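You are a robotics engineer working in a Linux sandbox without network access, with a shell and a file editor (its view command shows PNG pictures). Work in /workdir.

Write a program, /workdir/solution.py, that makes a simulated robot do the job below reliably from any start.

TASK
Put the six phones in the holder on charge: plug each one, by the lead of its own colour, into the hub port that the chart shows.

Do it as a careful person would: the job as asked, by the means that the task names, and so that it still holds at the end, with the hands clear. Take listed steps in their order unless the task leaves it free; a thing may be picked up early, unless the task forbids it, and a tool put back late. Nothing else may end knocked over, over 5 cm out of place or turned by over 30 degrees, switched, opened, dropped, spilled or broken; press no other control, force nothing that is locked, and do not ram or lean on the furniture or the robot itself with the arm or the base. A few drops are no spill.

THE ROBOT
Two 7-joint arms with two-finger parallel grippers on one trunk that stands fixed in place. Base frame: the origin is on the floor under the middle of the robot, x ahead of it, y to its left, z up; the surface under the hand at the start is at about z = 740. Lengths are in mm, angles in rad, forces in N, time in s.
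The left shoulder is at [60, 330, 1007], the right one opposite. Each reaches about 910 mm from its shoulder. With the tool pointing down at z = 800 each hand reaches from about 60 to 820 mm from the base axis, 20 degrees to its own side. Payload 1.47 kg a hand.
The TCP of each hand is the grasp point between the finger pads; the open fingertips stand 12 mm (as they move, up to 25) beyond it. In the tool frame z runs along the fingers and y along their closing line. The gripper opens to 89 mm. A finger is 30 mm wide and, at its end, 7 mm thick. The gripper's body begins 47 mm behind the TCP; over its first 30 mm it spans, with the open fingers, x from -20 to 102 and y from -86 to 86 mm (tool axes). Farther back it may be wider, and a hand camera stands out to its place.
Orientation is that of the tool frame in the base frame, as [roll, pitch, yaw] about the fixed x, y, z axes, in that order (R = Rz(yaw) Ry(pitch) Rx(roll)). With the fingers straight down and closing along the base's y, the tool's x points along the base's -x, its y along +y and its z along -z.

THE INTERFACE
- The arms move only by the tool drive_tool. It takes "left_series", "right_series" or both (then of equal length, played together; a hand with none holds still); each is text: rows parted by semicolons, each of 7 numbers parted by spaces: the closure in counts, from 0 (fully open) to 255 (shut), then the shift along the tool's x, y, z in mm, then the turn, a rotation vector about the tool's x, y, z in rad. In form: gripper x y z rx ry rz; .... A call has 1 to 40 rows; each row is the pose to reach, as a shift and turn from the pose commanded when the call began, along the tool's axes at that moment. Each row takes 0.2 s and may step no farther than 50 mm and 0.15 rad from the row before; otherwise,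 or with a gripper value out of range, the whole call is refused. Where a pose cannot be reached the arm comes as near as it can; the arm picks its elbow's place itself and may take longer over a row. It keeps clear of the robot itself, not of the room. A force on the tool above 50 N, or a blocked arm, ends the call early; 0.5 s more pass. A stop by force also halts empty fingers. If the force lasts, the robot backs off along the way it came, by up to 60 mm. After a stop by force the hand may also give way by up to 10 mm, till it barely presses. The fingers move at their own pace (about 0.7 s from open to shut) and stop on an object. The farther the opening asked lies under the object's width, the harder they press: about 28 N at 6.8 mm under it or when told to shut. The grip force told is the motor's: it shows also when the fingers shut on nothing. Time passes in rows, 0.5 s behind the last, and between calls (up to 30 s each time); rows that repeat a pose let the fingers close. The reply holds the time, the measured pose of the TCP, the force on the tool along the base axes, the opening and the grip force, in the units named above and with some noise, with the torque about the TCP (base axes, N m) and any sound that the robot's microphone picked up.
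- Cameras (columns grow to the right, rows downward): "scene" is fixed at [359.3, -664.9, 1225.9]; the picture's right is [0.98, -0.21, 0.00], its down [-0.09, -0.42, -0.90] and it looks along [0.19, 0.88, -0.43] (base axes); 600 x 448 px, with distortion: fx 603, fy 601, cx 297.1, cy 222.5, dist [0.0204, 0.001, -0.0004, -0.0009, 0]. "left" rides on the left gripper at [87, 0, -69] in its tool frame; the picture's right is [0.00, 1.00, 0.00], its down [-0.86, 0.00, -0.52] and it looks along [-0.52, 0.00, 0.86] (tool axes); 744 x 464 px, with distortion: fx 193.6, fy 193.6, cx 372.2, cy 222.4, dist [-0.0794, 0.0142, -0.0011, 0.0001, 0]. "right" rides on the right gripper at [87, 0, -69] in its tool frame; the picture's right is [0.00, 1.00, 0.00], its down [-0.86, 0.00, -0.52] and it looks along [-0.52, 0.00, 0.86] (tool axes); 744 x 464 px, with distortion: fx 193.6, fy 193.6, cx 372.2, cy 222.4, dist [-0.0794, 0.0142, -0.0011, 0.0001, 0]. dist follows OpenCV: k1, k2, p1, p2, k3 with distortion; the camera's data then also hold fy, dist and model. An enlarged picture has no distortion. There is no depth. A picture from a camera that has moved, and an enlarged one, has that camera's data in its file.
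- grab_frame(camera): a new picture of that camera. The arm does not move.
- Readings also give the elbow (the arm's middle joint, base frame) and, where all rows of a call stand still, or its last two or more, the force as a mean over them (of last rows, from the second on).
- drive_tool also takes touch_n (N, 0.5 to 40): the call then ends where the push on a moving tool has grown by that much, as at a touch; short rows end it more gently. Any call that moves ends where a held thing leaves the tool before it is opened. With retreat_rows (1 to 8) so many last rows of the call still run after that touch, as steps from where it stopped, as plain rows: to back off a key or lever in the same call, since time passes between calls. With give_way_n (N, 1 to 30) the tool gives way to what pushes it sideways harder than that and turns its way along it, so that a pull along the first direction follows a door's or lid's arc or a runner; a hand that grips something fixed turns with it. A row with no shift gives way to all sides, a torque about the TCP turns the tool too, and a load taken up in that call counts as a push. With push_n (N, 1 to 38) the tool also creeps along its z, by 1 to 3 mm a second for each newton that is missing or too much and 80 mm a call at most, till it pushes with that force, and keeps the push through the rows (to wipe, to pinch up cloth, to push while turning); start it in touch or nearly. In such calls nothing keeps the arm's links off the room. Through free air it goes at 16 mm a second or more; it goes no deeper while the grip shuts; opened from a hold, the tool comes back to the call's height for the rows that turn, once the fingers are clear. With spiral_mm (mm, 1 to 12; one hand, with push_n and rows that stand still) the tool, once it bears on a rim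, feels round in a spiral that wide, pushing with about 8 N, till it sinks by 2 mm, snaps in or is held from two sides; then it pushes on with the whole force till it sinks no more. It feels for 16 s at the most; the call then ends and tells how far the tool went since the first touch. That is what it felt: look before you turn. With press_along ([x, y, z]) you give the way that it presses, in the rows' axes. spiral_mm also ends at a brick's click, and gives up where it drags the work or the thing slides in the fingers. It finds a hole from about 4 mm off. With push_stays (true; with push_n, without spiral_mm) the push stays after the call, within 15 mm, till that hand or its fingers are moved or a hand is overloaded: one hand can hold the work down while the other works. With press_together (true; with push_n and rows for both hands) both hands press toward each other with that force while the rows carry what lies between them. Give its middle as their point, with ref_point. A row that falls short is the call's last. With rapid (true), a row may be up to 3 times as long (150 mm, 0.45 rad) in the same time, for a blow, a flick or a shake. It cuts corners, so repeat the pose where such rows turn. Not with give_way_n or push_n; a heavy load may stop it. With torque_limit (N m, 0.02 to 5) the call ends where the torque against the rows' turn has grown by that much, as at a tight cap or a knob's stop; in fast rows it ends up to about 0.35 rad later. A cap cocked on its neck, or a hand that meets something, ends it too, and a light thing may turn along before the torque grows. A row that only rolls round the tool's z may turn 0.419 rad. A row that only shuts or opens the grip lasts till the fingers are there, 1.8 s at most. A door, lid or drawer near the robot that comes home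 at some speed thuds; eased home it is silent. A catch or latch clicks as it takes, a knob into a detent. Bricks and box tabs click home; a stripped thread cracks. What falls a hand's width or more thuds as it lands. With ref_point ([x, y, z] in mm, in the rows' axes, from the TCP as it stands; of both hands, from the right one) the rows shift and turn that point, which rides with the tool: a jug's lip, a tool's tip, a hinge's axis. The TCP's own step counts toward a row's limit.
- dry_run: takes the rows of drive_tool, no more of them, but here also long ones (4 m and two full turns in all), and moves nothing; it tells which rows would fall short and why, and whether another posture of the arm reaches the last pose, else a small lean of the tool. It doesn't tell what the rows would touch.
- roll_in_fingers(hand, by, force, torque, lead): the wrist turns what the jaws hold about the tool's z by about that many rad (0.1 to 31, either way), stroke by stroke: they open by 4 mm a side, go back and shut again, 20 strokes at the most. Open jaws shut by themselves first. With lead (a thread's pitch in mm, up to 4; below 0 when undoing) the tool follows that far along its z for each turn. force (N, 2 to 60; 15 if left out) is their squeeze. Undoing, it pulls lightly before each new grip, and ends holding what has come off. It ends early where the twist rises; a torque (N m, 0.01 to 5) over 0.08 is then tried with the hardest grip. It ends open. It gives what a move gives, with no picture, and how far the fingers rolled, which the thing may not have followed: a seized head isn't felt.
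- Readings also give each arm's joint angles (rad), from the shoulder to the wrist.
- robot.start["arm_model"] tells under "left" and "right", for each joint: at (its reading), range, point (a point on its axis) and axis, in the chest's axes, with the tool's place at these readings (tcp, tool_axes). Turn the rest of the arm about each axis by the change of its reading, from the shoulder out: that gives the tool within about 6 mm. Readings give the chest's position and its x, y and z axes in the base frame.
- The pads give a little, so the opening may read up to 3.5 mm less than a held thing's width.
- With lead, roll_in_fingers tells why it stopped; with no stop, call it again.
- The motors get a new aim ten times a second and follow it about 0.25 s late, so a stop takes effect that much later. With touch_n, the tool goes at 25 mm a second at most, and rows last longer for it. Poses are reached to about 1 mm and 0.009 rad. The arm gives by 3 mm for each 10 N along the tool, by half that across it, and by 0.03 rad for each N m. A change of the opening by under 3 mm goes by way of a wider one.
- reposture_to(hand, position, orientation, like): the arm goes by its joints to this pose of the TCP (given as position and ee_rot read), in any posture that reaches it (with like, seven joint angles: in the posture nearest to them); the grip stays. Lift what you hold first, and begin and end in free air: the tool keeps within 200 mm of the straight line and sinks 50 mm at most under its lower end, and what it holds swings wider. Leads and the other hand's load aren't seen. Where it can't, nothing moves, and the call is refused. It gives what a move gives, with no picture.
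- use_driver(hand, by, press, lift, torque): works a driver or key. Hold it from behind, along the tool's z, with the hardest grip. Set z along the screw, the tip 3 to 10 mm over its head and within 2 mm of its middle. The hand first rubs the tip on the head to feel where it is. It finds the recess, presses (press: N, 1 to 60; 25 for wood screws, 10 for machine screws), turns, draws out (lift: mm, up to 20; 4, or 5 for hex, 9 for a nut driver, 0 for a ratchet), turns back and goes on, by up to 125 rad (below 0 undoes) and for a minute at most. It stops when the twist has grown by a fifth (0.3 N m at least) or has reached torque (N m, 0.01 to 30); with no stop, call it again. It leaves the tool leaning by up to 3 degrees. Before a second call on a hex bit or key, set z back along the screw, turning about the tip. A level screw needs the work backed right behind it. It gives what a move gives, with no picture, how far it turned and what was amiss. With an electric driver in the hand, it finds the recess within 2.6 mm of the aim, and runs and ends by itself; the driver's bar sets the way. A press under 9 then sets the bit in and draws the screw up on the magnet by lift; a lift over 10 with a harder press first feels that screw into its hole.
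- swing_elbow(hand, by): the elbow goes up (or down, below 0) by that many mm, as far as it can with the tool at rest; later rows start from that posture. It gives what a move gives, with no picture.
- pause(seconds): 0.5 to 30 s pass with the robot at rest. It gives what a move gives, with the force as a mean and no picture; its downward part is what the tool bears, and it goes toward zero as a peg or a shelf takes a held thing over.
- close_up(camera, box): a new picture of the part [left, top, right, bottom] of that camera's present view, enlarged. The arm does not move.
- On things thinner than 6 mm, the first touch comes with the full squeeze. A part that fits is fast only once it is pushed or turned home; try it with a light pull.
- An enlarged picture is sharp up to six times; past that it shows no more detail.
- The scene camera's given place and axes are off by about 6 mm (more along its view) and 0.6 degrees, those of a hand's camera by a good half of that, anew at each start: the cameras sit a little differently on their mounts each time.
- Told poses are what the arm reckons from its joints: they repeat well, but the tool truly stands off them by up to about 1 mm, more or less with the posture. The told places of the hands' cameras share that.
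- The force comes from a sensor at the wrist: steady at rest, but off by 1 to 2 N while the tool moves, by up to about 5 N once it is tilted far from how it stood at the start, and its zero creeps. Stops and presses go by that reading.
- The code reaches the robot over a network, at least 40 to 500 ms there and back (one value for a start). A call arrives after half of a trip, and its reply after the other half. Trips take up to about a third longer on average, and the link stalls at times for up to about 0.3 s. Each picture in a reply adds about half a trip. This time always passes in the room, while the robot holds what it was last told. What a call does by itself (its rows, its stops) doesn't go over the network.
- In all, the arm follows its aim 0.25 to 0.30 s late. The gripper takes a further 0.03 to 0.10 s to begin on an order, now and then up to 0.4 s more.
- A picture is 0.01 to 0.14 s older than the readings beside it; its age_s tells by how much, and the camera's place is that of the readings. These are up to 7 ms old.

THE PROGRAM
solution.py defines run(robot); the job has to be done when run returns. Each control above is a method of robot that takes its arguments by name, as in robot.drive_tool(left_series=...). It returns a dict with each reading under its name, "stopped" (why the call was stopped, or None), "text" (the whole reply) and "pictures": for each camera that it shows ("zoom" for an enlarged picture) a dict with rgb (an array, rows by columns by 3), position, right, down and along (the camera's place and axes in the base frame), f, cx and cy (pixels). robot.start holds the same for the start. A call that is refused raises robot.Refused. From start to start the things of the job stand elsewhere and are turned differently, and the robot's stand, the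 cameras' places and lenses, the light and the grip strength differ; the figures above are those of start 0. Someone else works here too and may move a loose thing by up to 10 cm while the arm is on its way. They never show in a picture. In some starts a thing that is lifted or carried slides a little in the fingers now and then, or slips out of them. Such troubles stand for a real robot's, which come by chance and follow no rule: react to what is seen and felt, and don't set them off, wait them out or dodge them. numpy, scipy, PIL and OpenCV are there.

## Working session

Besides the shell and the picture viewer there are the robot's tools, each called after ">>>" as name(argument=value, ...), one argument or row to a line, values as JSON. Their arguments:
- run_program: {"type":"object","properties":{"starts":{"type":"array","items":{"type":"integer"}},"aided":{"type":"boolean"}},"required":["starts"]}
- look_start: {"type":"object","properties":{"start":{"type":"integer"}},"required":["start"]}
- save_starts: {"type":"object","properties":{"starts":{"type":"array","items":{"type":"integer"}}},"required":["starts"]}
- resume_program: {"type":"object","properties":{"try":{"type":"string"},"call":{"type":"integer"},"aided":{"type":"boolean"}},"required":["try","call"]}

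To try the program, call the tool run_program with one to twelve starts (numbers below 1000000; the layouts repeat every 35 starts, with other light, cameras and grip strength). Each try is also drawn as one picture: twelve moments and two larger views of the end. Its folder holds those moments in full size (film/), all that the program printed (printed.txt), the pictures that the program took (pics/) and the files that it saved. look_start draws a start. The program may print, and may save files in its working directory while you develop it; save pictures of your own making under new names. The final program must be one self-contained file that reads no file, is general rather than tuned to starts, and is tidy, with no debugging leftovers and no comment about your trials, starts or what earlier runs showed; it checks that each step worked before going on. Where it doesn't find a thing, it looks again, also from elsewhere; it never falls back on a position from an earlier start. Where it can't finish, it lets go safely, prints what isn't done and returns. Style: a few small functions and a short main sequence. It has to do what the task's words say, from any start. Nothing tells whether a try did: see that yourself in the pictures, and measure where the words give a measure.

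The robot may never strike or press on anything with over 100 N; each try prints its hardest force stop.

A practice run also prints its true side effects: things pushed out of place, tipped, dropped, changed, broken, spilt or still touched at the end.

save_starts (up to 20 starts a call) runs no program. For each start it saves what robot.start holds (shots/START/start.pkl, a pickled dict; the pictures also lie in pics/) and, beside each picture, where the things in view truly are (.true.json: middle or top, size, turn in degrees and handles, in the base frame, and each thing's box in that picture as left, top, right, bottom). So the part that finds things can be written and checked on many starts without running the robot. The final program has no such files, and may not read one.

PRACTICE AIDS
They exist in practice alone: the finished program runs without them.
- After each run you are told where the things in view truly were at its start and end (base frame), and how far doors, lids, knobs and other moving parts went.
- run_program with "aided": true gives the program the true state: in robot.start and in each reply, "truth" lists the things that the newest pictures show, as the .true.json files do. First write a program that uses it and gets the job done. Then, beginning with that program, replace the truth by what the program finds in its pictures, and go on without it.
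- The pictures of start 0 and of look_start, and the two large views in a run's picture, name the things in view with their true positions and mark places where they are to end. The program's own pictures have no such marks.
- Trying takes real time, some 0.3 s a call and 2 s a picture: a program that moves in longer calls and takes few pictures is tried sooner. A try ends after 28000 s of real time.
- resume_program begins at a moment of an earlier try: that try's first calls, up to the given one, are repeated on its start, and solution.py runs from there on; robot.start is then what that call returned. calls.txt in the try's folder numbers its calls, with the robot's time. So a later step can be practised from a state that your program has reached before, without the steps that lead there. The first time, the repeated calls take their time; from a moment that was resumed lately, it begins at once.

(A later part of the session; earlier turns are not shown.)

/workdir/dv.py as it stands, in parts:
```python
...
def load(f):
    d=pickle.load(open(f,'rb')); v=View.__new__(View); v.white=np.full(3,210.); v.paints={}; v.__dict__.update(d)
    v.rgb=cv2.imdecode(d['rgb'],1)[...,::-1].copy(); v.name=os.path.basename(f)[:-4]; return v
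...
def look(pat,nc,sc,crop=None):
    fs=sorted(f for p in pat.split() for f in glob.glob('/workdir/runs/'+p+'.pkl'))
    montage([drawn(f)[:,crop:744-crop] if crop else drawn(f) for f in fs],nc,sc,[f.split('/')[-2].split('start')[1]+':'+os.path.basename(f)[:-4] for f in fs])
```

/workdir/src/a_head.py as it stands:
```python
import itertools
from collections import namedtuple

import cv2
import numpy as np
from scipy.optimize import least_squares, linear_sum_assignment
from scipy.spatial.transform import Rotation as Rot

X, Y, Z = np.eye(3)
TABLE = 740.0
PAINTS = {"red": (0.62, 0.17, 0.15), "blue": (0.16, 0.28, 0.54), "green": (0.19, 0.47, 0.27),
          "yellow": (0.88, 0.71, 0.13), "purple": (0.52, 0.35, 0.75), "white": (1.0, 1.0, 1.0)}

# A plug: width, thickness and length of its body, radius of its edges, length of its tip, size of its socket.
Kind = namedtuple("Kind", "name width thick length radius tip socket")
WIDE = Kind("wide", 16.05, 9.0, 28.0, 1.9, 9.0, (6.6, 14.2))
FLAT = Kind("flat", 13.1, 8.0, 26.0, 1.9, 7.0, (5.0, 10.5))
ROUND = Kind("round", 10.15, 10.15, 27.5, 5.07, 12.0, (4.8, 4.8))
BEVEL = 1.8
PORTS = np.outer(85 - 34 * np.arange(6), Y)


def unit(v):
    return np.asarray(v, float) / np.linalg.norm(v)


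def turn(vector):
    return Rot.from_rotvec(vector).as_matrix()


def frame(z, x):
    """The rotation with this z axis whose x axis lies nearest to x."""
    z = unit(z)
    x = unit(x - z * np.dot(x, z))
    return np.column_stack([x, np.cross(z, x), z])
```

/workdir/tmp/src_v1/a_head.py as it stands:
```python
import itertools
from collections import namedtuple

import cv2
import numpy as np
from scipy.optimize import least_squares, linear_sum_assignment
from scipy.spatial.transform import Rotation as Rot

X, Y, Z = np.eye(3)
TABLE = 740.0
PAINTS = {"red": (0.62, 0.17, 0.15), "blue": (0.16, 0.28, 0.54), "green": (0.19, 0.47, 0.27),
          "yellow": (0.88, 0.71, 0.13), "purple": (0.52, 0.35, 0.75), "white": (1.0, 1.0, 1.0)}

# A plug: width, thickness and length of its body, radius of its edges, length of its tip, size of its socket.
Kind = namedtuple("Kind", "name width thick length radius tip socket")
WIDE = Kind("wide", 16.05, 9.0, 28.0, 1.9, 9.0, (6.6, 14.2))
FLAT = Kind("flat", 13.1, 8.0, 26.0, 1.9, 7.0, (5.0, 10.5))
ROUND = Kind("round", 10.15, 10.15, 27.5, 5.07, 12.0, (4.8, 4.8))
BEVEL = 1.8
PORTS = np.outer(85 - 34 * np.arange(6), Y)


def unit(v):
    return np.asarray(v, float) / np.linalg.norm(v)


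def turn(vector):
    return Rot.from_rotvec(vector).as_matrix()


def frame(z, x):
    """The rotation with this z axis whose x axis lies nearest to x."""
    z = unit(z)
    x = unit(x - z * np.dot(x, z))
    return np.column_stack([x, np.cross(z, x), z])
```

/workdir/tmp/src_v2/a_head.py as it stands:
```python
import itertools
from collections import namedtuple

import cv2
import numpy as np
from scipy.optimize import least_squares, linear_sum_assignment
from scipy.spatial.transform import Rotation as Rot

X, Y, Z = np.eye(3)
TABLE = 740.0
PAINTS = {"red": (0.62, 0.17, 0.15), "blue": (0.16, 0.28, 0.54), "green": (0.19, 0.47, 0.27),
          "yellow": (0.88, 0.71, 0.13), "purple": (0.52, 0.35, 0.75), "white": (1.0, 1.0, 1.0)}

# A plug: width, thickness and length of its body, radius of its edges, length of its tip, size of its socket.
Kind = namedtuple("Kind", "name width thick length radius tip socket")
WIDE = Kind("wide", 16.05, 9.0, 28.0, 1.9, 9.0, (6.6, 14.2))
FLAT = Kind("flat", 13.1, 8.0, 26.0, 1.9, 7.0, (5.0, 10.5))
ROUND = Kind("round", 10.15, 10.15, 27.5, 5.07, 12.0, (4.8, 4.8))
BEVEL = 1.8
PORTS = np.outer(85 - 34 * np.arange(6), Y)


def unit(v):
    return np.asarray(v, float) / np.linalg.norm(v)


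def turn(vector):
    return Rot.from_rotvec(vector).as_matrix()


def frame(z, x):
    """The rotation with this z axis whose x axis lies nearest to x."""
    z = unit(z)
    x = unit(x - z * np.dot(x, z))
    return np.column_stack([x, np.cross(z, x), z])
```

View /workdir/start0/pics/000_scene.png

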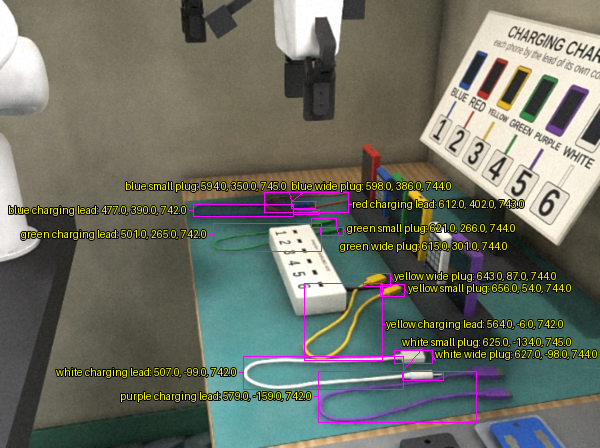

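```bash
cd /workdir && python3 sm.py 016 0 2 5 12 | cut -c1-230; ls runs | tail -12; ls runs/016_start5 | head -30
```

```text
## 0: snaps 8 refusals 2 END cpu 108 real 2787
    yellow-hub@36 srch1 yaw=22 dip=-0 roll=-0 s=0.73 t=1.1 w=16.0 seat=['10.4 snap'] HIDDENx2
    yellow-phone@74 srch4 yaw=-127 dip=0 roll=0 s=0.75 t=1.5,1.9 w=13.3 seat=['1.3 ', '1.1 ', '1.3 '] LAY
    yellow-phone@132 srch1 yaw=-155 dip=-0 roll=0 s=0.77 t=1.3 w=13.3 seat=['6.8 snap'] HEARD
    white-hub@157 srch1  t= w= seat=[]  postponed
    purple-hub@160 srch1 yaw=-12 dip=0 roll=0 s=0.57 t=0.7 w=16.0 seat=['10.7 snap'] HIDDENx2
    purple-phone@199 srch1 yaw=-71 dip=-1 roll=1 s=0.30 t= w= seat=[] 
    purple-phone@212 srch5 yaw=-72 dip=-0 roll=1 s=0.09 t= w= seat=[] 
    purple-phone@228 srch5  t= w= seat=[] 
    green-hub@240 srch1 yaw=9 dip=1 roll=0 s=0.75 t=-0.2,8.8 w=16.0 seat=[] LAY HIDDENx3
    green-hub@285 srch1 yaw=-8 dip=-0 roll=1 s=0.72 t=6.5 w=0.0 seat=[] 
    green-hub@301 srch1 yaw=-11 dip=-1 roll=0 s=0.76 t=-0.3,1.9 w=6.5 seat=[] LAY Grip(back=27x2
    red-hub@382 srch2 yaw=76 dip=1 roll=89 s=0.30 t= w= seat=[] lean=0.6
    red-hub@393 srch5 yaw=61 dip=4 roll=86 s=0.34 t=-0.6,-0.2 w=8.3 seat=[] LAY
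    red-hub@423 srch2 yaw=92 dip=1 roll=89 s=0.31 t=0.7,-3.3 w=9.2 seat=[] LAY NOCARRY lean=0.6x2
    green-hub@444 srch1 yaw=-31 dip=-1 roll=3 s=0.75 t=2.6,11.9 w=16.0 seat=[] LAY HEARD HIDDENx3
    green-hub@486 srch1 yaw=-46 dip=1 roll=3 s=0.13 t= w= seat=[] 
    green-hub@494 srch5 yaw=-4 dip=-3 roll=0 s=0.06 t= w= seat=[] 
    red-hub@511 srch1 yaw=16 dip=0 roll=-0 s=0.02 t= w= seat=[] 
    red-phone@547 srch1 yaw=-130 dip=-0 roll=1 s=0.21 t= w= seat=[] 
    red-phone@558 srch5  t= w= seat=[] NOGRIP
    white-phone@597 srch1 yaw=-56 dip=-3 roll=1 s=0.75 t=2.8 w=10.0 seat=['15.3 snap'] 
    purple-phone@624 srch1 yaw=-74 dip=2 roll=-1 s=0.14 t= w= seat=[] 
    purple-phone@637 srch5 yaw=-81 dip=0 roll=-1 s=0.05 t= w= seat=[] 
    green-hub@655 srch5 yaw=-172 dip=2 roll=-3 s=0.03 t= w= seat=[] lean=0.6
    red-phone@672 srch5  t= w= seat=[] REFUSED NOGRIP
## 2: snaps 7 refusals 1 END cpu 67 real 2630
    white-hub@88 srch1  t= w= seat=[] HEARD
    purple-hub@91 srch1  t= w= seat=[] NOGRIP
    purple-hub@95 srch1  t= w= seat=[] NOGRIP
    purple-hub@99 srch1  t= w= seat=[] NOGRIP
    green-phone@133 srch1 yaw=-29 dip=1 roll=0 s=0.74 t=-0.1,-3.1 w=12.9 seat=['3.8 '] LAY AGAIN
    green-phone@184 srch1 yaw=-30 dip=3 roll=16 s=0.47 t=-0.2 w=13.7 seat=['-1.6 ', '4.6 ', '8.3 '] AGAINx2
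    blue-hub@251 srch1 yaw=6 dip=1 roll=-0 s=0.77 t=0.5 w=16.0 seat=['9.6 snap'] HEARD
    blue-phone@279 srch1 yaw=9 dip=-3 roll=0 s=0.66 t=1.3,15.0 w=9.9 seat=['12.5 ', '13.6 '] LAY AGAINx2 HIDDEN
    red-phone@415 srch1 yaw=54 dip=2 roll=88 s=0.29 t= w= seat=[] lean=0.6
    red-phone@425 srch5  t= w= seat=[] 
    red-phone@439 srch1 yaw=54 dip=2 roll=88 s=0.28 t= w= seat=[] lean=0.6
    red-phone@447 srch5  t= w= seat=[] 
    white-phone@488 srch1 yaw=-62 dip=-0 roll=-0 s=0.76 t=3.9 w=9.5 seat=['8.5 '] AGAIN
    white-phone@525 srch5  t= w= seat=[] 
    purple-hub@537 srch2 yaw=-5 dip=-1 roll=-0 s=0.59 t=23.9 w=0.0 seat=[] passed its limit Grip(back=50
    purple-hub@553 srch1  t= w= seat=[] NOGRIP
    purple-hub@559 srch1  t= w= seat=[] NOGRIP
    purple-hub@563 srch1  t= w= seat=[] NOGRIP
## 5: snaps 5 refusals 1 END cpu 125 real 3621
    yellow-phone@66 srch1 yaw=-28 dip=1 roll=-0 s=0.77 t=0.6 w=13.3 seat=['6.0 snap'] HEARD
    white-hub@92 srch1  t= w= seat=[]  postponed
    purple-hub@96 srch1 yaw=-27 dip=0 roll=-0 s=0.75 t=1.5 w=15.6 seat=[] HEARD
    purple-hub@113 srch1 yaw=-89 dip=5 roll=-0 s=0.61 t=3.8 w=16.0 seat=['7.3 snap'] 
    purple-phone@141 srch1 yaw=-76 dip=1 roll=89 s=0.37 t=1.0,1.0 w=2.7 seat=[] LAY Grip(back=50x2
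    green-hub@190 srch1 yaw=-4 dip=1 roll=1 s=0.76 t=-1.9,3.8 w=16.0 seat=[] LAY HIDDENx3
    green-hub@234 srch1 yaw=17 dip=1 roll=0 s=0.66 t=4.6 w=0.0 seat=[] 
    green-hub@248 srch1 yaw=24 dip=1 roll=-0 s=0.66 t=-1.5 w=6.5 seat=[] Grip(back=27
    blue-hub@263 srch1 yaw=-10 dip=1 roll=0 s=0.77 t=-1.4,2.7 w=16.0 seat=[] LAY HIDDENx3
    blue-hub@310 srch1 yaw=-25 dip=1 roll=1 s=0.68 t=-1.8,8.1 w=16.0 seat=[] LAY HIDDENx3
    blue-hub@356 srch1 yaw=-43 dip=-6 roll=9 s=0.44 t=-1.1,5.2 w=16.0 seat=[] LAY HIDDENx3
    red-hub@400 srch1 yaw=-12 dip=1 roll=0 s=0.77 t=-1.4,2.7 w=16.0 seat=[] LAY HIDDENx3
    red-hub@448 srch2 yaw=-30 dip=2 roll=-2 s=0.65 t=-2.5,1.5 w=16.0 seat=[] NOROUTEx3 NOTRAVEL LAY HIDDENx3
    red-hub@500 srch1 yaw=-74 dip=-0 roll=-5 s=0.68 t=-1.7,9.6 w=16.3 seat=[] LAY HIDDENx3
    green-hub@546 srch1 yaw=31 dip=1 roll=0 s=0.70 t=6.4 w=0.0 seat=[] 
    green-hub@560 srch1 yaw=28 dip=1 roll=0 s=0.66 t=2.5 w=0.0 seat=[] Grip(back=27
    green-hub@573 srch1 yaw=92 dip=-2 roll=5 s=0.38 t=4.7 w=1.5 seat=[] 
    blue-hub@588 srch1 yaw=-68 dip=1 roll=12 s=0.58 t=-1.2,2.3 w=16.3 seat=[] LAY HIDDENx3
    blue-hub@631 srch1 yaw=-92 dip=0 roll=2 s=0.65 t=-1.5,2.1 w=16.0 seat=[] LAY HIDDENx3
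    blue-hub@674 srch1 yaw=-86 dip=-3 roll=7 s=0.62 t=1.8,1.7 w=16.0 seat=[] LAY HIDDENx3
    red-hub@720 srch1 yaw=-77 dip=-3 roll=2 s=0.17 t= w= seat=[] 
    red-hub@731 srch5 yaw=-14 dip=1 roll=1 s=0.58 t=-2.2,1.2 w=2.7 seat=[] LAY Grip(back=27x2
    red-hub@763 srch5 yaw=-9 dip=-1 roll=2 s=0.46 | yaw=178 dip=-0 roll=0 s=0.12 t= w= seat=[] 
    white-hub@792 srch1 yaw=20 dip=1 roll=0 s=0.89 t=-0.3 w=16.0 seat=[] 
    white-phone@844 srch1 yaw=-58 dip=-1 roll=-0 s=0.70 t=1.4 w=10.0 seat=['12.3 '] AGAIN
    green-hub@881 srch1 yaw=25 dip=1 roll=0 s=0.67 t=3.1 w=0.0 seat=[] Grip(back=27
    blue-hub@893 srch1 yaw=-97 dip=-1 roll=1 s=0.64 t=-0.7,2.0 w=16.0 seat=[] LAY HIDDENx3
    red-hub@936 srch5 yaw=-10 dip=-2 roll=4 s=0.38 | yaw=176 dip=0 roll=0 s=0.08 t= w= seat=[] 
## 12: snaps 8 refusals 4 END cpu 96 real 2844
    yellow-phone@62 srch1 yaw=-89 dip=1 roll=88 s=0.28 t= w= seat=[] lean=0.6
    yellow-phone@72 srch5  t= w= seat=[] 
    purple-hub@135 srch1 yaw=11 dip=1 roll=-0 s=0.72 t=-0.1,2.6 w=16.0 seat=[] NOROUTEx3 NOTRAVEL LAY NOCARRY
    purple-hub@158 srch1 yaw=10 dip=0 roll=-1 s=0.41 | yaw=11 dip=1 roll=-0 s=0.75 t=-0.8,2.6 w=16.0 seat=[] NOROUTEx3 NOTRAVEL LAY NOCARRY lean=0.6
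    purple-hub@181 srch4 yaw=10 dip=1 roll=-0 s=0.72 t=-0.3 w=16.0 seat=['11.2 snap'] 
    purple-phone@215 srch4 yaw=-91 dip=-4 roll=-1 s=0.28 t= w= seat=[] 
    green-hub@233 srch1 yaw=-15 dip=1 roll=0 s=0.75 t=0.4 w=16.0 seat=['10.8 snap'] REFUSED NOROUTE
    green-phone@265 srch1 yaw=8 dip=2 roll=86 s=0.30 t=-0.3,-2.4 w=8.0 seat=['11.4 '] LAY AGAIN HEARD HIDDENx2 passed its limitx2
    green-phone@320 srch1 yaw=87 dip=-2 roll=-9 s=0.24 t= w= seat=[] 
    green-phone@328 srch3 yaw=2 dip=0 roll=87 s=0.21 t= w= seat=[] 
    red-hub@399 srch1 yaw=5 dip=1 roll=-2 s=0.75 t=0.6 w=16.0 seat=['6.3 '] AGAIN
    red-phone@431 srch1 yaw=53 dip=2 roll=88 s=0.29 t= w= seat=[] lean=0.6
    red-phone@441 srch5 yaw=53 dip=-1 roll=-88 s=0.57 | yaw=53 dip=2 roll=88 s=0.30 t=-0.1,-2.8 w=8.0 seat=[] LAY HIDDENx3 lean=0.6x2
    red-phone@504 srch1 yaw=122 dip=0 roll=-4 s=0.30 | yaw=121 dip=-1 roll=-4 s=0.31 t=1.2,-3.2 w=8.0 seat=[] LAY NOCARRY
    green-phone@528 srch1 yaw=1 dip=-4 roll=0 s=0.20 t= w= seat=[] 
    green-phone@536 srch3 yaw=-178 dip=-1 roll=88 s=0.24 t= w= seat=[] way=-1
    green-phone@548 srch5 yaw=-173 dip=1 roll=88 s=0.09 t= w= seat=[] way=-1
    red-phone@570 srch1 yaw=128 dip=-1 roll=-6 s=0.18 t= w= seat=[] lean=0.6
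    red-phone@578 srch5  t= w= seat=[] 
    yellow-phone@594 srch1 yaw=-84 dip=2 roll=2 s=0.34 t=-0.3 w=13.3 seat=['6.6 '] AGAIN
    purple-phone@625 srch1 yaw=-86 dip=1 roll=-0 s=0.68 t=1.0 w=13.3 seat=['8.7 snap'] HEARDx2
    green-phone@657 srch5  t= w= seat=[] NOGRIP
015_start3
015_start5
015_start7
015_start8
016_start0
016_start12
016_start14
016_start2
016_start5
016_start7
016_start8
016_start9
001_search_yellow.pkl
002_close_yellow.pkl
003_held_yellow.pkl
004_socket_yellow.pkl
005_seated_yellow.pkl
006_scene.pkl
007_search_yellow.pkl
008_close_yellow.pkl
009_held_yellow.pkl
010_socket_yellow.pkl
011_seated_yellow.pkl
012_scene.pkl
013_search_white.pkl
014_search_purple.pkl
015_close_purple.pkl
016_scene.pkl
017_search_purple.pkl
018_close_purple.pkl
019_held_purple.pkl
020_socket_purple.pkl
021_seated_purple.pkl
022_scene.pkl
023_search_purple.pkl
024_close_purple.pkl
025_scene.pkl
026_search_purple.pkl
027_close_purple.pkl
028_held_purple.pkl
029_socket_purple.pkl
030_seated_purple.pkl
```

```bash
cd /workdir && export PYTHONPATH=$PYTHONPATH:/workdir:/workdir/tmp && grep -h -E "^(socket|ports|held)" runs/016_start5/log.txt | cut -c1-150 | head -30; python3 -c "
from dv import *
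look('016_start5/*_socket_green 016_start5/04*_socket_blue 016_start0/*_socket_green 016_start0/00*_socket_yellow',4,0.45)"
```

```text
ports 18 [  2.47   1.54  -1.69   0.     0.     0.01 541.85  29.49 777.29  -0.01] rms 0.11259079412387528
ports 18 [ -0.64   2.6   -1.91  -0.    -0.01  -0.   545.36  30.96 775.53  -0.  ] rms 0.06856029012944675
held 0.44 moved [-1.7 -0.1 -0.7] [0.   0.05 0.01] TRUE [546.0, 47.0, 855.0] yaw 90.0 tilt 0 z [832.0, 878.0] err [-0.7  1.2  3.9]
socket [0.  0.4 0. ] 0.94 
held 0.42 moved [-3.2 -0.6  0.6] [-0.    0.05  0.01] TRUE [706.0, -7.0, 952.0] yaw 90.0 tilt 0 z [932.0, 973.0] err [-1.4  1.   4.8]
socket [ 0.  -0.2  0. ] 0.99 
held 0.47 moved [ 2.  -0.5 -0.3] [-0.01 -0.    0.  ] 
socket [-0.2  0.4  0. ] 0.96 
held 0.5 moved [ 0.5 -0.5 -1.8] [-0.   -0.   -0.01] 
socket [-0.6  0.2  0. ] 1.0 
held 0.45 moved [1.7 1.1 1.3] [ 0.   -0.09 -0.01] TRUE [550.0, 14.0, 854.0] yaw 90.0 tilt 6 z [831.0, 877.0] err [-5.2 -1.5  1.5]
socket [-4. -2.  0.] 0.46 HIDDEN
held 0.43 moved [2.5 1.1 1.2] [ 0.   -0.09 -0.01] TRUE [551.0, 14.0, 854.0] yaw 90.0 tilt 6 z [830.0, 877.0] err [-4.8 -1.6  0.8]
socket [-4.  -1.8  0. ] 0.39 HIDDEN
held 0.43 moved [2.3 0.8 0.7] [-0.   -0.09 -0.01] TRUE [549.0, 15.0, 853.0] yaw 90.0 tilt 6 z [830.0, 877.0] err [-4.3 -2.   1.9]
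socket [-4.  -1.8  0. ] 0.51 HIDDEN
held 0.49 moved [-0.2  1.2  0.1] [-0.01 -0.   -0.  ] TRUE [549.0, 116.0, 855.0] yaw 91.0 tilt 1 z [832.0, 878.0] err [-3.5 -1.1  1.5]
socket [-4.  -1.6  0. ] 0.62 HIDDEN
held 0.43 moved [-4.4  2.1  2.2] [-0.    0.05  0.01] TRUE [549.0, 115.0, 855.0] yaw 91.0 tilt 0 z [832.0, 878.0] err [-6.3 -0.8  5.5]
socket [-4.  -1.6  0. ] 0.66 HIDDEN
held 0.47 moved [-0.3  1.3 -0.2] [-0.01 -0.   -0.01] TRUE [548.0, 115.0, 854.0] yaw 90.0 tilt 0 z [831.0, 878.0] err [-2.9 -0.7  1.9]
socket [-2.8 -1.4  0. ] 0.63 HIDDEN
held 0.45 moved [-4.6  1.4  0. ] [-0.    0.03  0.01] TRUE [551.0, 116.0, 857.0] yaw 91.0 tilt 1 z [834.0, 880.0] err [-6.  -1.3  4.2]
socket [-4. -2.  0.] 0.62 HIDDEN
held 0.45 moved [-4.2  1.6  0.4] [-0.    0.03  0.01] TRUE [551.0, 116.0, 856.0] yaw 91.0 tilt 1 z [833.0, 880.0] err [-6.3 -2.   4.4]
socket [-4. -2.  0.] 0.65 HIDDEN
held 0.45 moved [-3.5  1.3  0.4] [-0.    0.02  0.01] TRUE [551.0, 117.0, 857.0] yaw 91.0 tilt 1 z [834.0, 880.0] err [-6.3 -1.7  3.3]
socket [-4. -2.  0.] 0.62 HIDDEN
held 0.52 moved [-3.1  1.1  2.5] [-0.   -0.01 -0.  ] TRUE [545.0, 116.0, 861.0] yaw 90.0 tilt 1 z [838.0, 884.0] err [-2.2 -1.1 -2.3]
socket [3.6 0.8 0. ] 0.6 HIDDEN
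```

View /workdir/tmp/a.png

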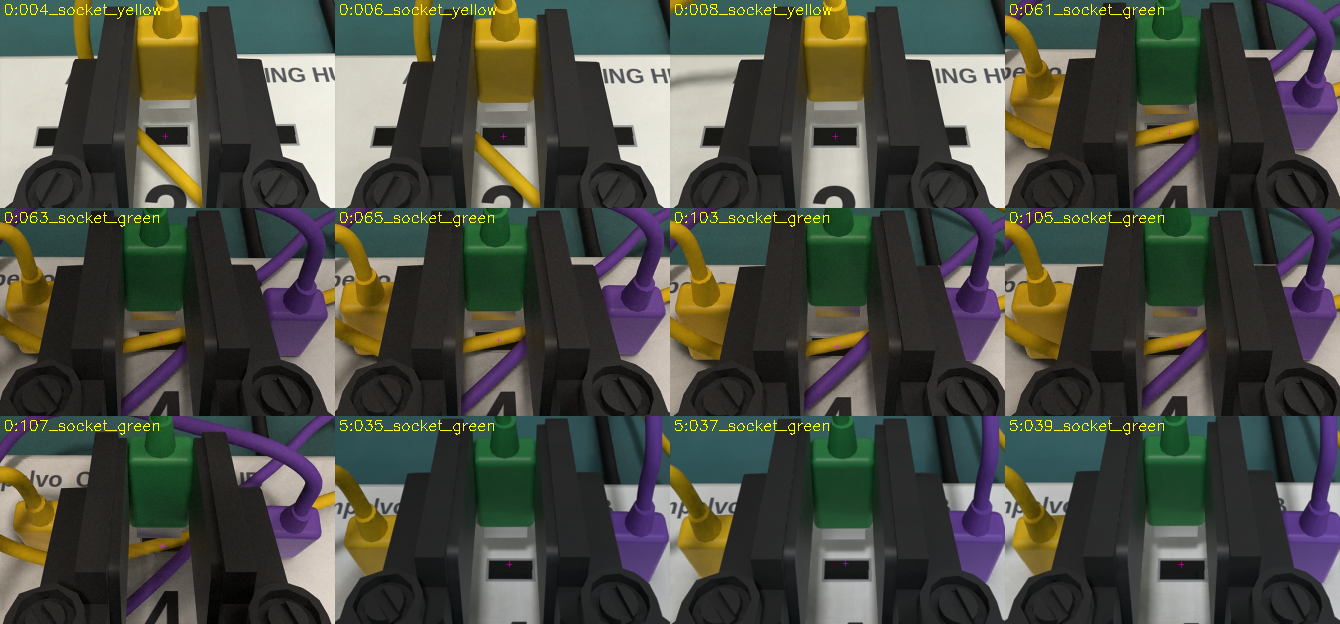

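```bash
cd /workdir && grep -h "^HEARD" runs/01[3-6]_start*/log.txt | sort | uniq -c; for f in runs/01[3-6]_start*/log.txt; do n=$(grep -c "^width" $f); echo "$f grips $n slips $(grep -c -i -E 'left the|slip|slid' $f) thud $(grep -c 'HEARD.*thud' $f)"; done; grep -h -i -E 'left the|slip|slid' runs/01[3-6]_start*/log.txt | sed 's/.*} //' | cut -c1-170 | sort | uniq -c | sort -rn | head; python3 - <<'E'
import pickle,numpy as np
s=pickle.load(open('/workdir/shots/0/start.pkl','rb'))
for side in ('left','right'): print(np.round(s['arm_model'][side]['range'],2).tolist())
E
cat tmp/r2.py | head -40
```

```text
     11 HEARD pop
      3 HEARD pop, thud
      4 HEARD thud
runs/013_start0/log.txt grips 0 slips 0 thud 0
runs/013_start8/log.txt grips 0 slips 1 thud 0
runs/014_start8/log.txt grips 0 slips 0 thud 0
runs/015_start0/log.txt grips 20 slips 0 thud 0
runs/015_start12/log.txt grips 7 slips 0 thud 0
runs/015_start3/log.txt grips 15 slips 1 thud 2
runs/015_start5/log.txt grips 18 slips 0 thud 0
runs/015_start7/log.txt grips 17 slips 0 thud 1
runs/015_start8/log.txt grips 11 slips 0 thud 0
runs/016_start0/log.txt grips 15 slips 0 thud 0
runs/016_start12/log.txt grips 15 slips 0 thud 2
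runs/016_start14/log.txt grips 15 slips 0 thud 0
runs/016_start2/log.txt grips 12 slips 4 thud 1
runs/016_start5/log.txt grips 27 slips 5 thud 1
runs/016_start7/log.txt grips 11 slips 4 thud 0
runs/016_start8/log.txt grips 12 slips 0 thud 0
runs/016_start9/log.txt grips 12 slips 0 thud 0
      2 stopped in row 3 (right hand): the held thing left the tool; the commanded pose is now the measured one
      2 stopped in row 3 (left hand): the held thing left the tool; the commanded pose is now the measured one hardest press of base, trunk or arm so far: 57 N stops so far: 4
      1 stopped in row 7 (right hand): the held thing left the tool; the commanded pose is now the measured one hardest press of base, trunk or arm so far: 57 N stops so far: 4
      1 stopped in row 4 (right hand): the held thing left the tool; the commanded pose is now the measured one stops so far: 1
      1 stopped in row 4 (left hand): the held thing left the tool; the commanded pose is now the measured one
      1 stopped in row 3 (right hand): the held thing left the tool; the commanded pose is now the measured one the right tool went since the first touch: [-0.4, -0.7, -7.3] stop
      1 stopped in row 3 (left hand): the held thing left the tool; the commanded pose is now the measured one the left tool went since the first touch: [1.1, 0.6, -7.8]
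      1 stopped in row 2 (left hand): the held thing left the tool; the commanded pose is now the measured one hardest press of base, trunk or arm so far: 50 N stops so far: 1
      1 SEAT the white lead's plug for the phone 8.5  [[-0.4, -0.7, -7.3]]  the held thing left the tool; the commanded pose is now the
      1 SEAT the green lead's plug for the phone 8.9  [[1.1, 0.6, -7.8]] the held thing left the tool; the commanded pose is now the 
[[-3.05, 3.05], [-2.02, 2.06], [-3.05, 3.05], [-0.05, 3.16], [-3.05, 3.05], [-1.66, 3.11], [-3.05, 3.05]]
[[-3.05, 3.05], [-2.02, 2.06], [-3.05, 3.05], [-0.05, 3.16], [-3.05, 3.05], [-1.66, 3.11], [-3.05, 3.05]]
from dv import *
import time
lib.note=lambda *a:None; lib.log=lambda *a:None
class Rb: pass
def mk(st,side,hub):
    rb=Rb(); rb.start=pickle.load(open(f'shots/{st}/start.pkl','rb')); b=Bench(); b.hub=np.array(hub); h=Hand(rb,side,b)
    b.leads=[Lead(h,c,b.hub+PORTS[n-1],b.hub+[161,y,z],k) for c,k,y,z,n in (('red',FLAT,185,100,2),('blue',ROUND,111,84,1),('green',FLAT,37,100,4),('yellow',FLAT,-37,100,3),('white',ROUND,-111,84,6),('purple',FLAT,-185,100,5))]
    b.update(); return h
if __name__=='__main__':
    h=mk(8,'left',[543.7,30.8,774.7]); 
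    for l in h.bench.leads[2:]:
        for e in l.ends: e.done=True
    h.bench.update()
    for q0,at,yaw in (([-0.26,-0.15,0.57,2.4,-0.09,0.48,0.39],[697,350,744],35),([-0.26,-0.15,0.57,2.4,-0.09,0.48,0.39],[628,263,744],-21),([1.56,0.63,-1.35,2.09,1,0.42,-0.38],[628,263,744],-21)):
        h.q=np.array(q0); h.width=88.7
        pl=Plug('red',WIDE,np.array(at,float),turn(Z*np.radians(yaw)))
        for g in GRIPS:
            p,R=grip_pose(pl,g); goals=postures_for(h,p,R,22,1)
            if goals: break
        print(g,p)
        for goal in goals:
            t=time.time(); r=h.route(goal,0); print(goal,round(h.chain.strain(goal),2),round(h.chain.effort(h.q,goal),2),r and len(r),round(time.time()-t,2), r and [h.chain.forward(q)[0].round() for q in r])
    for f,c,k in (('013_start0/053_search_red','red',[FLAT]),('013_start0/054_search_red','red',[FLAT]),('013_start0/025_search_white','white',[WIDE,ROUND]),('013_start0/026_search_white','white',[WIDE,ROUND]),('013_start0/001_search_yellow','yellow',[WIDE,FLAT])):
        v=load(f'runs/{f}.pkl'); t=time.time(); print(f,[brief(p) for p in lying_plugs(v,mk(0,'left',[544.5,130,775]).bench,c,k)][:3],round(time.time()-t,1))
```

```bash
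cd /workdir && awk '/===== the purple lead.s plug for the hub 0/,/===== the purple lead.s plug for the hub 1/' runs/016_start5/log.txt | cut -c1-260; cat runs/016_start5/printed.txt | head; ls runs/016_start5 | grep -v pkl
```

```text
===== the purple lead's plug for the hub 0 147.1 call 96
  repo r t=149.4 rt=352 p=[ 534.9 -128.1  947.8] err=[0.  0.  0.3] [0. 0. 0.] F=[-0.1 -0.3 -0.8] w=29.9 q=[ 0.59 -0.04 -0.15  2.28 -0.34  0.56  0.7 ] [-0.13 -0.    0.13  0.    0.01 -0.01 -0.01] 
search 40 160 ['purple wide [ 728.6 -253.   743.6] yaw=-29 dip=0 roll=-7 s=0.77', 'purple flat [ 712.2 -284.9  743.3] yaw=-28 dip=0 roll=1 s=0.70']
crossed [0.0, 0.01]
  repo r t=155.4 rt=363 p=[ 705.6 -247.1  918.2] err=[ 0.1 -0.3 -0.2] [0. 0. 0.] F=[-0.4 -0.4 -0.6] w=29.9 q=[ 0.02  0.44  0.1   1.7   0.04  0.69 -2.54] [ 0.06 -0.   -0.07  0.    0.05  0.   -0.03] 
grip Grip(back=0, way=1, lean=0.21, roll=0.24)
  move r t=156.9 rt=366 p=[ 706.2 -247.   814.4] err=[ 0.7 -0.2  1. ] [0. 0. 0.] F=[ 0.  -0.5 -0.2] w=29.9 q=[ 0.05  0.61  0.08  1.77  0.07  0.46 -2.57] {} 
close purple wide [ 727.9 -251.6  744.3] yaw=-27 dip=0 roll=-0 s=0.75 moved [-0.6  1.4  0.7] 
  move r t=158.4 rt=371 p=[ 703.9 -245.   784.7] err=[-0.9  0.9 -1. ] [-0. -0.  0.] F=[-0.6 -0.4 -0.2] w=21.9 q=[ 0.04  0.66  0.09  1.77  0.06  0.4  -2.59] {} 
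  move r t=160.3 rt=373 p=[ 704.  -245.9  771.2] err=[-0.8 -0.   5.5] [-0. -0.  0.] F=[-0.2 -0.5 -0.3] w=21.9 q=[ 0.03  0.69  0.09  1.77  0.06  0.38 -2.59] {'touch_n': 3} stopped in row 7 (right hand): the force on the tool changed by as much as was asked; the
  move r t=161.2 rt=374 p=[ 705.  -246.4  771.1] err=[ 0.2 -0.5 -0.8]  F=[ 0.  -0.6 -0.1] w=21.9 q=[ 0.03  0.69  0.09  1.77  0.06  0.38 -2.59] {} 
touch 1.5
  move r t=162.8 rt=377 p=[ 705.  -246.2  771.9] err=  F=[ 0.  -0.6 -0.1] w=15.6 q=[ 0.03  0.69  0.09  1.77  0.06  0.38 -2.59] {} 
width 15.6
  move r t=165.0 rt=385 p=[ 705.1 -246.2  921.8] err=[ 0.1  0.  -0.1]  F=[ 0.1 -0.4 -0.2] w=16.0 q=[ 0.    0.44  0.12  1.69  0.04  0.71 -2.56] {} 
  repo r t=168.1 rt=396 p=[ 621.2 -179.7  890.1] err=[ 0.3 -0.2  0. ] [-0.01  0.    0.  ] F=[ 0.5  0.2 -0.2] w=15.6 q=[ 0.07  0.39  0.36  1.85 -0.72  0.91 -0.84] [-0.01 -0.    0.01  0.01 -0.01 -0.01  0.01] 
HEARD thud
  repo r t=170.9 rt=405 p=[ 553.9 -173.5  847.2] err=[ 2.3 -3.7 -0.6] [-0.05 -0.01  0.04] F=[ 0.9  1.6 -1.7] w=0.0 q=[ 0.08  0.36  0.56  2.2  -1.44  1.08  0.82] [-0.    0.03  0.04 -0.01 -0.04  0.09  0.08] stopped (right hand): the held thing left the tool; the
  repo r t=173.9 rt=409 p=[502.6 -20.5 865.4] err=[-0.4 -0.5 -0. ] [-0.  0.  0.] F=[ 0.6  0.6 -3.3] w=0.0 q=[ 0.84  0.33  0.08  2.4  -2.11  1.13  2.76] [ 0.03  0.   -0.02 -0.    0.01 -0.    0.  ] 
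  move r t=174.7 rt=412 p=[518.1 -19.7 865.2] err=[ 0.1  0.3 -0.2] [0.01 0.   0.  ] F=[ 0.4  1.  -3.2] w=0.0 q=[ 0.82  0.35  0.07  2.35 -2.13  1.12  2.75] {} 
  move r t=175.9 rt=414 p=[518.3 -19.9 915.9] err=[ 0.2 -0.2  0.9]  F=[ 0.5  1.1 -3.2] w=0.0 q=[ 0.8   0.21  0.07  2.38 -2.09  1.05  2.64] {} 
  move r t=177.1 rt=416 p=[518.4 -20.1 915.6] err=  F=[ 0.4  1.3 -3. ] w=29.9 q=[ 0.8   0.21  0.07  2.38 -2.08  1.05  2.64] {} 
===== the purple lead's plug for the hub 1 177.1 call 113
Not done: the green lead's plug for the hub
Not done: the green lead's plug for the phone
Not done: the blue lead's plug for the hub
Not done: the blue lead's plug for the phone
Not done: the red lead's plug for the hub
Not done: the red lead's plug for the phone
calls.txt
film
film.png
log.txt
pics
printed.txt
solution.py
```

```bash
cd /workdir && for s in 016_start2 016_start5 016_start7 015_start3; do echo "## $s"; grep -n -B2 -E '^  (move|repo).*left the tool' runs/$s/log.txt | sed -E 's/q=\[[^]]*\]//; s/ rt=[0-9]+//; s/; the commanded.*//' | cut -c1-230; done
```

```text
## 016_start2
601-  move r t=794.3 p=[630.9 -29.8 893.8] err=[ 0.1 -0.4 -0.8] [ 0. -0.  0.] F=[-0.3  3.1 -1. ] w=9.1  {}  stops so far: 1
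602-  move r t=795.1 p=[630.6 -29.2 893. ] err=[-0.2  0.2  0.4] [-0.01 -0.    0.01] F=[-0.1  2.9 -0.6] w=9.1  {}  stops so far: 1
603:  move r t=797.1 p=[631.2 -29.2 882.1] err=  F=[-0.2  3.  -0.3] w=0.0  {'push_n': 18, 'press_along': [-0.9799080613986142, -0.003508668853866693, 0.19941885680367233], 'spiral_mm': 4} stopped in row 3 (right hand): the held th
--
618-pull [-0.8  0.   0.3] [ 1.   3.3 13.7] False
619-TRUE [691.0, -19.0, 760.0] yaw 159.0 tilt 37 z [736.0, 784.0]
620:  move r t=811.4 p=[629.8 -29.1 883.7] err=[ -1.    0.3 -36.9] [-0.    0.01  0.  ] F=[0.  2.9 0.1] w=0.0  {} stopped in row 4 (right hand): the held thing left the tool
## 016_start5
124-  repo r t=168.1 p=[ 621.2 -179.7  890.1] err=[ 0.3 -0.2  0. ] [-0.01  0.    0.  ] F=[ 0.5  0.2 -0.2] w=15.6  [-0.01 -0.    0.01  0.01 -0.01 -0.01  0.01] 
125-HEARD thud
126:  repo r t=170.9 p=[ 553.9 -173.5  847.2] err=[ 2.3 -3.7 -0.6] [-0.05 -0.01  0.04] F=[ 0.9  1.6 -1.7] w=0.0  [-0.    0.03  0.04 -0.01 -0.04  0.09  0.08] stopped (right hand): the held thing left the tool
--
304-width 6.5
305-  move l t=386.4 p=[500.5 214.2 806.6] err=[ 0.  -0.3 -0.5]  F=[ 0.8  0.3 -0.7] w=0.0  {}  hardest press of base, trunk or arm so far: 50 N stops so far: 1
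306:  move l t=387.4 p=[502.1 214.5 821.6] err=[  1.6   0.3 -93.4]  F=[0.7 0.6 1.9] w=0.0  {} stopped in row 2 (left hand): the held thing left the tool
--
656-  move l t=817.6 p=[505.9 217.9 771.2] err=  F=[-0.2  0.   2.4] w=0.0  {}  hardest press of base, trunk or arm so far: 57 N stops so far: 4
657-width 0.0
658:  move l t=818.6 p=[508.1 219.8 789.7] err=[   2.2    1.9 -125.3]  F=[1.7 0.5 2.6] w=0.0  {} stopped in row 3 (left hand): the held thing left the tool
--
917-  move r t=1136.3 p=[ 568.1 -194.3  768.9] err=  F=[-0.8 -0.8 -1. ] w=16.0  {}  hardest press of base, trunk or arm so far: 57 N stops so far: 4
918-width 16.0
919:  move r t=1138.8 p=[ 568.3 -194.9  919.4] err=[ 0.2 -0.6  0.5]  F=[-0.9 -1.  -1.3] w=0.0  {} stopped in row 7 (right hand): the held thing left the tool
--
1021-  move l t=1272.5 p=[505.7 219.4 771.4] err=  F=[0.5 0.6 1.9] w=0.0  {}  hardest press of base, trunk or arm so far: 57 N stops so far: 4
1022-width 0.0
1023:  move l t=1273.5 p=[508.6 219.  791.6] err=[   2.9   -0.4 -123.4]  F=[1.3 0.6 3.2] w=0.0  {} stopped in row 3 (left hand): the held thing left the tool
## 016_start7
323-  move l t=416.3 p=[684.9  68.6 908.9] err=[-0.1  1.2 -0.5] [-0.  0.  0.] F=[-0.9  1.3 -0.7] w=13.5  {} 
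324-  move l t=417.2 p=[685.2  65.9 907.7] err=[ 0.2 -1.5  0.3] [-0.  0.  0.] F=[-1.2  0.4 -0.4] w=13.5  {} 
325:  move l t=420.2 p=[687.2  66.6 896.5] err=  F=[-1.3  0.2 -0.2] w=0.0  {'push_n': 18, 'press_along': [-0.9793053035501759, -0.0017390332426229648, 0.20238107174802492], 'spiral_mm': 4} stopped in row 3 (left hand): the held th
--
340-pull [0.2 0.  0.4] [-2.1  0.  13.4] False
341-TRUE [722.0, 65.0, 850.0] yaw 5.0 tilt 26 z [829.0, 871.0]
342:  move l t=435.4 p=[686.7  68.3 899.5] err=[  1.7   0.9 -35.9] [-0.01  0.01 -0.  ] F=[-1.4  0.   1.1] w=0.0  {} stopped in row 4 (left hand): the held thing left the tool
## 015_start3
524-touch 5.3
525-  move r t=675.9 p=[ 482.4 -144.3  775.3] err=  F=[0.8 1.  5.3] w=0.0  {} 
526:  move r t=677.1 p=[ 482.8 -144.6  790.2] err=[  0.4  -0.3 -55.1]  F=[1.2 0.7 1.9] w=0.0  {} stopped in row 3 (right hand): the held thing left the tool
```

```bash
cd /workdir && grep -h -E "^REFUSED" runs/016_start14/log.txt | head -12 | cut -c1-200; ls runs/016_start8/film; grep -i -h "refus" runs/016_start14/calls.txt | head -5 | cut -c1-400; python3 - <<'E'
import json,glob
t=json.load(open(glob.glob('/workdir/shots/0/pics/*scene.true.json')[0]))
for x in (t if isinstance(t,list) else t.get('things',t)):
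    if 'yellow' in x['name'] or 'white' in x['name']: print({k:v for k,v in x.items() if k!='box'})
E
```

```text
REFUSED 3 [-0.53 -0.87  0.34  2.96 -1.92 -0.64  1.71] [-1.09 -1.08  0.51  2.8  -2.33 -1.15  2.11]
REFUSED 2 [-0.8  -0.98  0.42  2.88 -2.13 -0.89  1.92] [-1.09 -1.08  0.51  2.8  -2.33 -1.15  2.11]
REFUSED 1 [-0.93 -1.02  0.46  2.84 -2.24 -1.01  2.03] [-1.09 -1.08  0.51  2.8  -2.33 -1.15  2.11]
REFUSED 0 [-1.   -1.05  0.48  2.83 -2.29 -1.07  2.07] [-1.09 -1.08  0.51  2.8  -2.33 -1.15  2.11]
REFUSED 3 [-0.62 -1.    0.71  2.97 -1.62 -0.49  1.42] [-1.09 -1.08  0.51  2.8  -2.33 -1.15  2.11]
REFUSED 2 [-0.84 -1.03  0.6   2.88 -1.99 -0.81  1.77] [-1.09 -1.08  0.51  2.8  -2.33 -1.15  2.11]
REFUSED 1 [-0.96 -1.05  0.56  2.84 -2.17 -0.97  1.95] [-1.09 -1.08  0.51  2.8  -2.33 -1.15  2.11]
REFUSED 0 [-1.02 -1.06  0.53  2.82 -2.25 -1.05  2.03] [-1.09 -1.08  0.51  2.8  -2.33 -1.15  2.11]
REFUSED 3 [ 2.34  1.35 -1.89  2.66 -2.03 -0.59 -1.62] [ 2.73  1.44 -1.71  2.69 -2.37 -0.49 -1.73]
REFUSED 2 [ 2.34  1.35 -1.89  2.66 -2.03 -0.59 -1.62] [ 2.53  1.39 -1.8   2.67 -2.2  -0.54 -1.68]
REFUSED 1 [ 2.44  1.36 -1.84  2.66 -2.13 -0.56 -1.63] [ 2.53  1.39 -1.8   2.67 -2.2  -0.54 -1.68]
REFUSED 0 [ 2.48  1.38 -1.82  2.67 -2.16 -0.55 -1.66] [ 2.53  1.39 -1.8   2.67 -2.2  -0.54 -1.68]
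00_0s.png
01_48s.png
02_85s.png
03_138s.png
04_193s.png
05_270s.png
06_348s.png
07_470s.png
08_517s.png
09_589s.png
10_661s.png
11_739s.png
{'name': 'yellow charging lead', 'centre': [564.0, -6.0, 742.0], 'corners': [[500.0, -56.0, 742.0], [517.0, -75.0, 742.0], [639.0, 47.0, 744.0], [624.0, 79.0, 744.0]], 'top_z': 744.0}
{'name': 'yellow wide plug', 'centre': [643.0, 87.0, 744.0], 'size': [16.0, 9.0, 46.0], 'yaw': -68.0, 'tilt': 90, 'foot_top_z': [740.0, 749.0]}
{'name': 'yellow small plug', 'centre': [656.0, 54.0, 744.0], 'size': [13.0, 8.0, 42.0], 'yaw': -68.0, 'tilt': 90, 'foot_top_z': [740.0, 748.0]}
{'name': 'white charging lead', 'centre': [507.0, -99.0, 742.0], 'corners': [[423.0, -100.0, 742.0], [603.0, -131.0, 745.0], [606.0, -95.0, 744.0], [426.0, -71.0, 742.0]], 'top_z': 745.0}
{'name': 'white wide plug', 'centre': [627.0, -98.0, 744.0], 'size': [16.0, 9.0, 46.0], 'yaw': -98.0, 'tilt': 90, 'foot_top_z': [740.0, 749.0]}
{'name': 'white small plug', 'centre': [625.0, -134.0, 745.0], 'size': [10.0, 10.0, 49.0], 'yaw': -98.0, 'tilt': 90, 'foot_top_z': [740.0, 750.0]}
```

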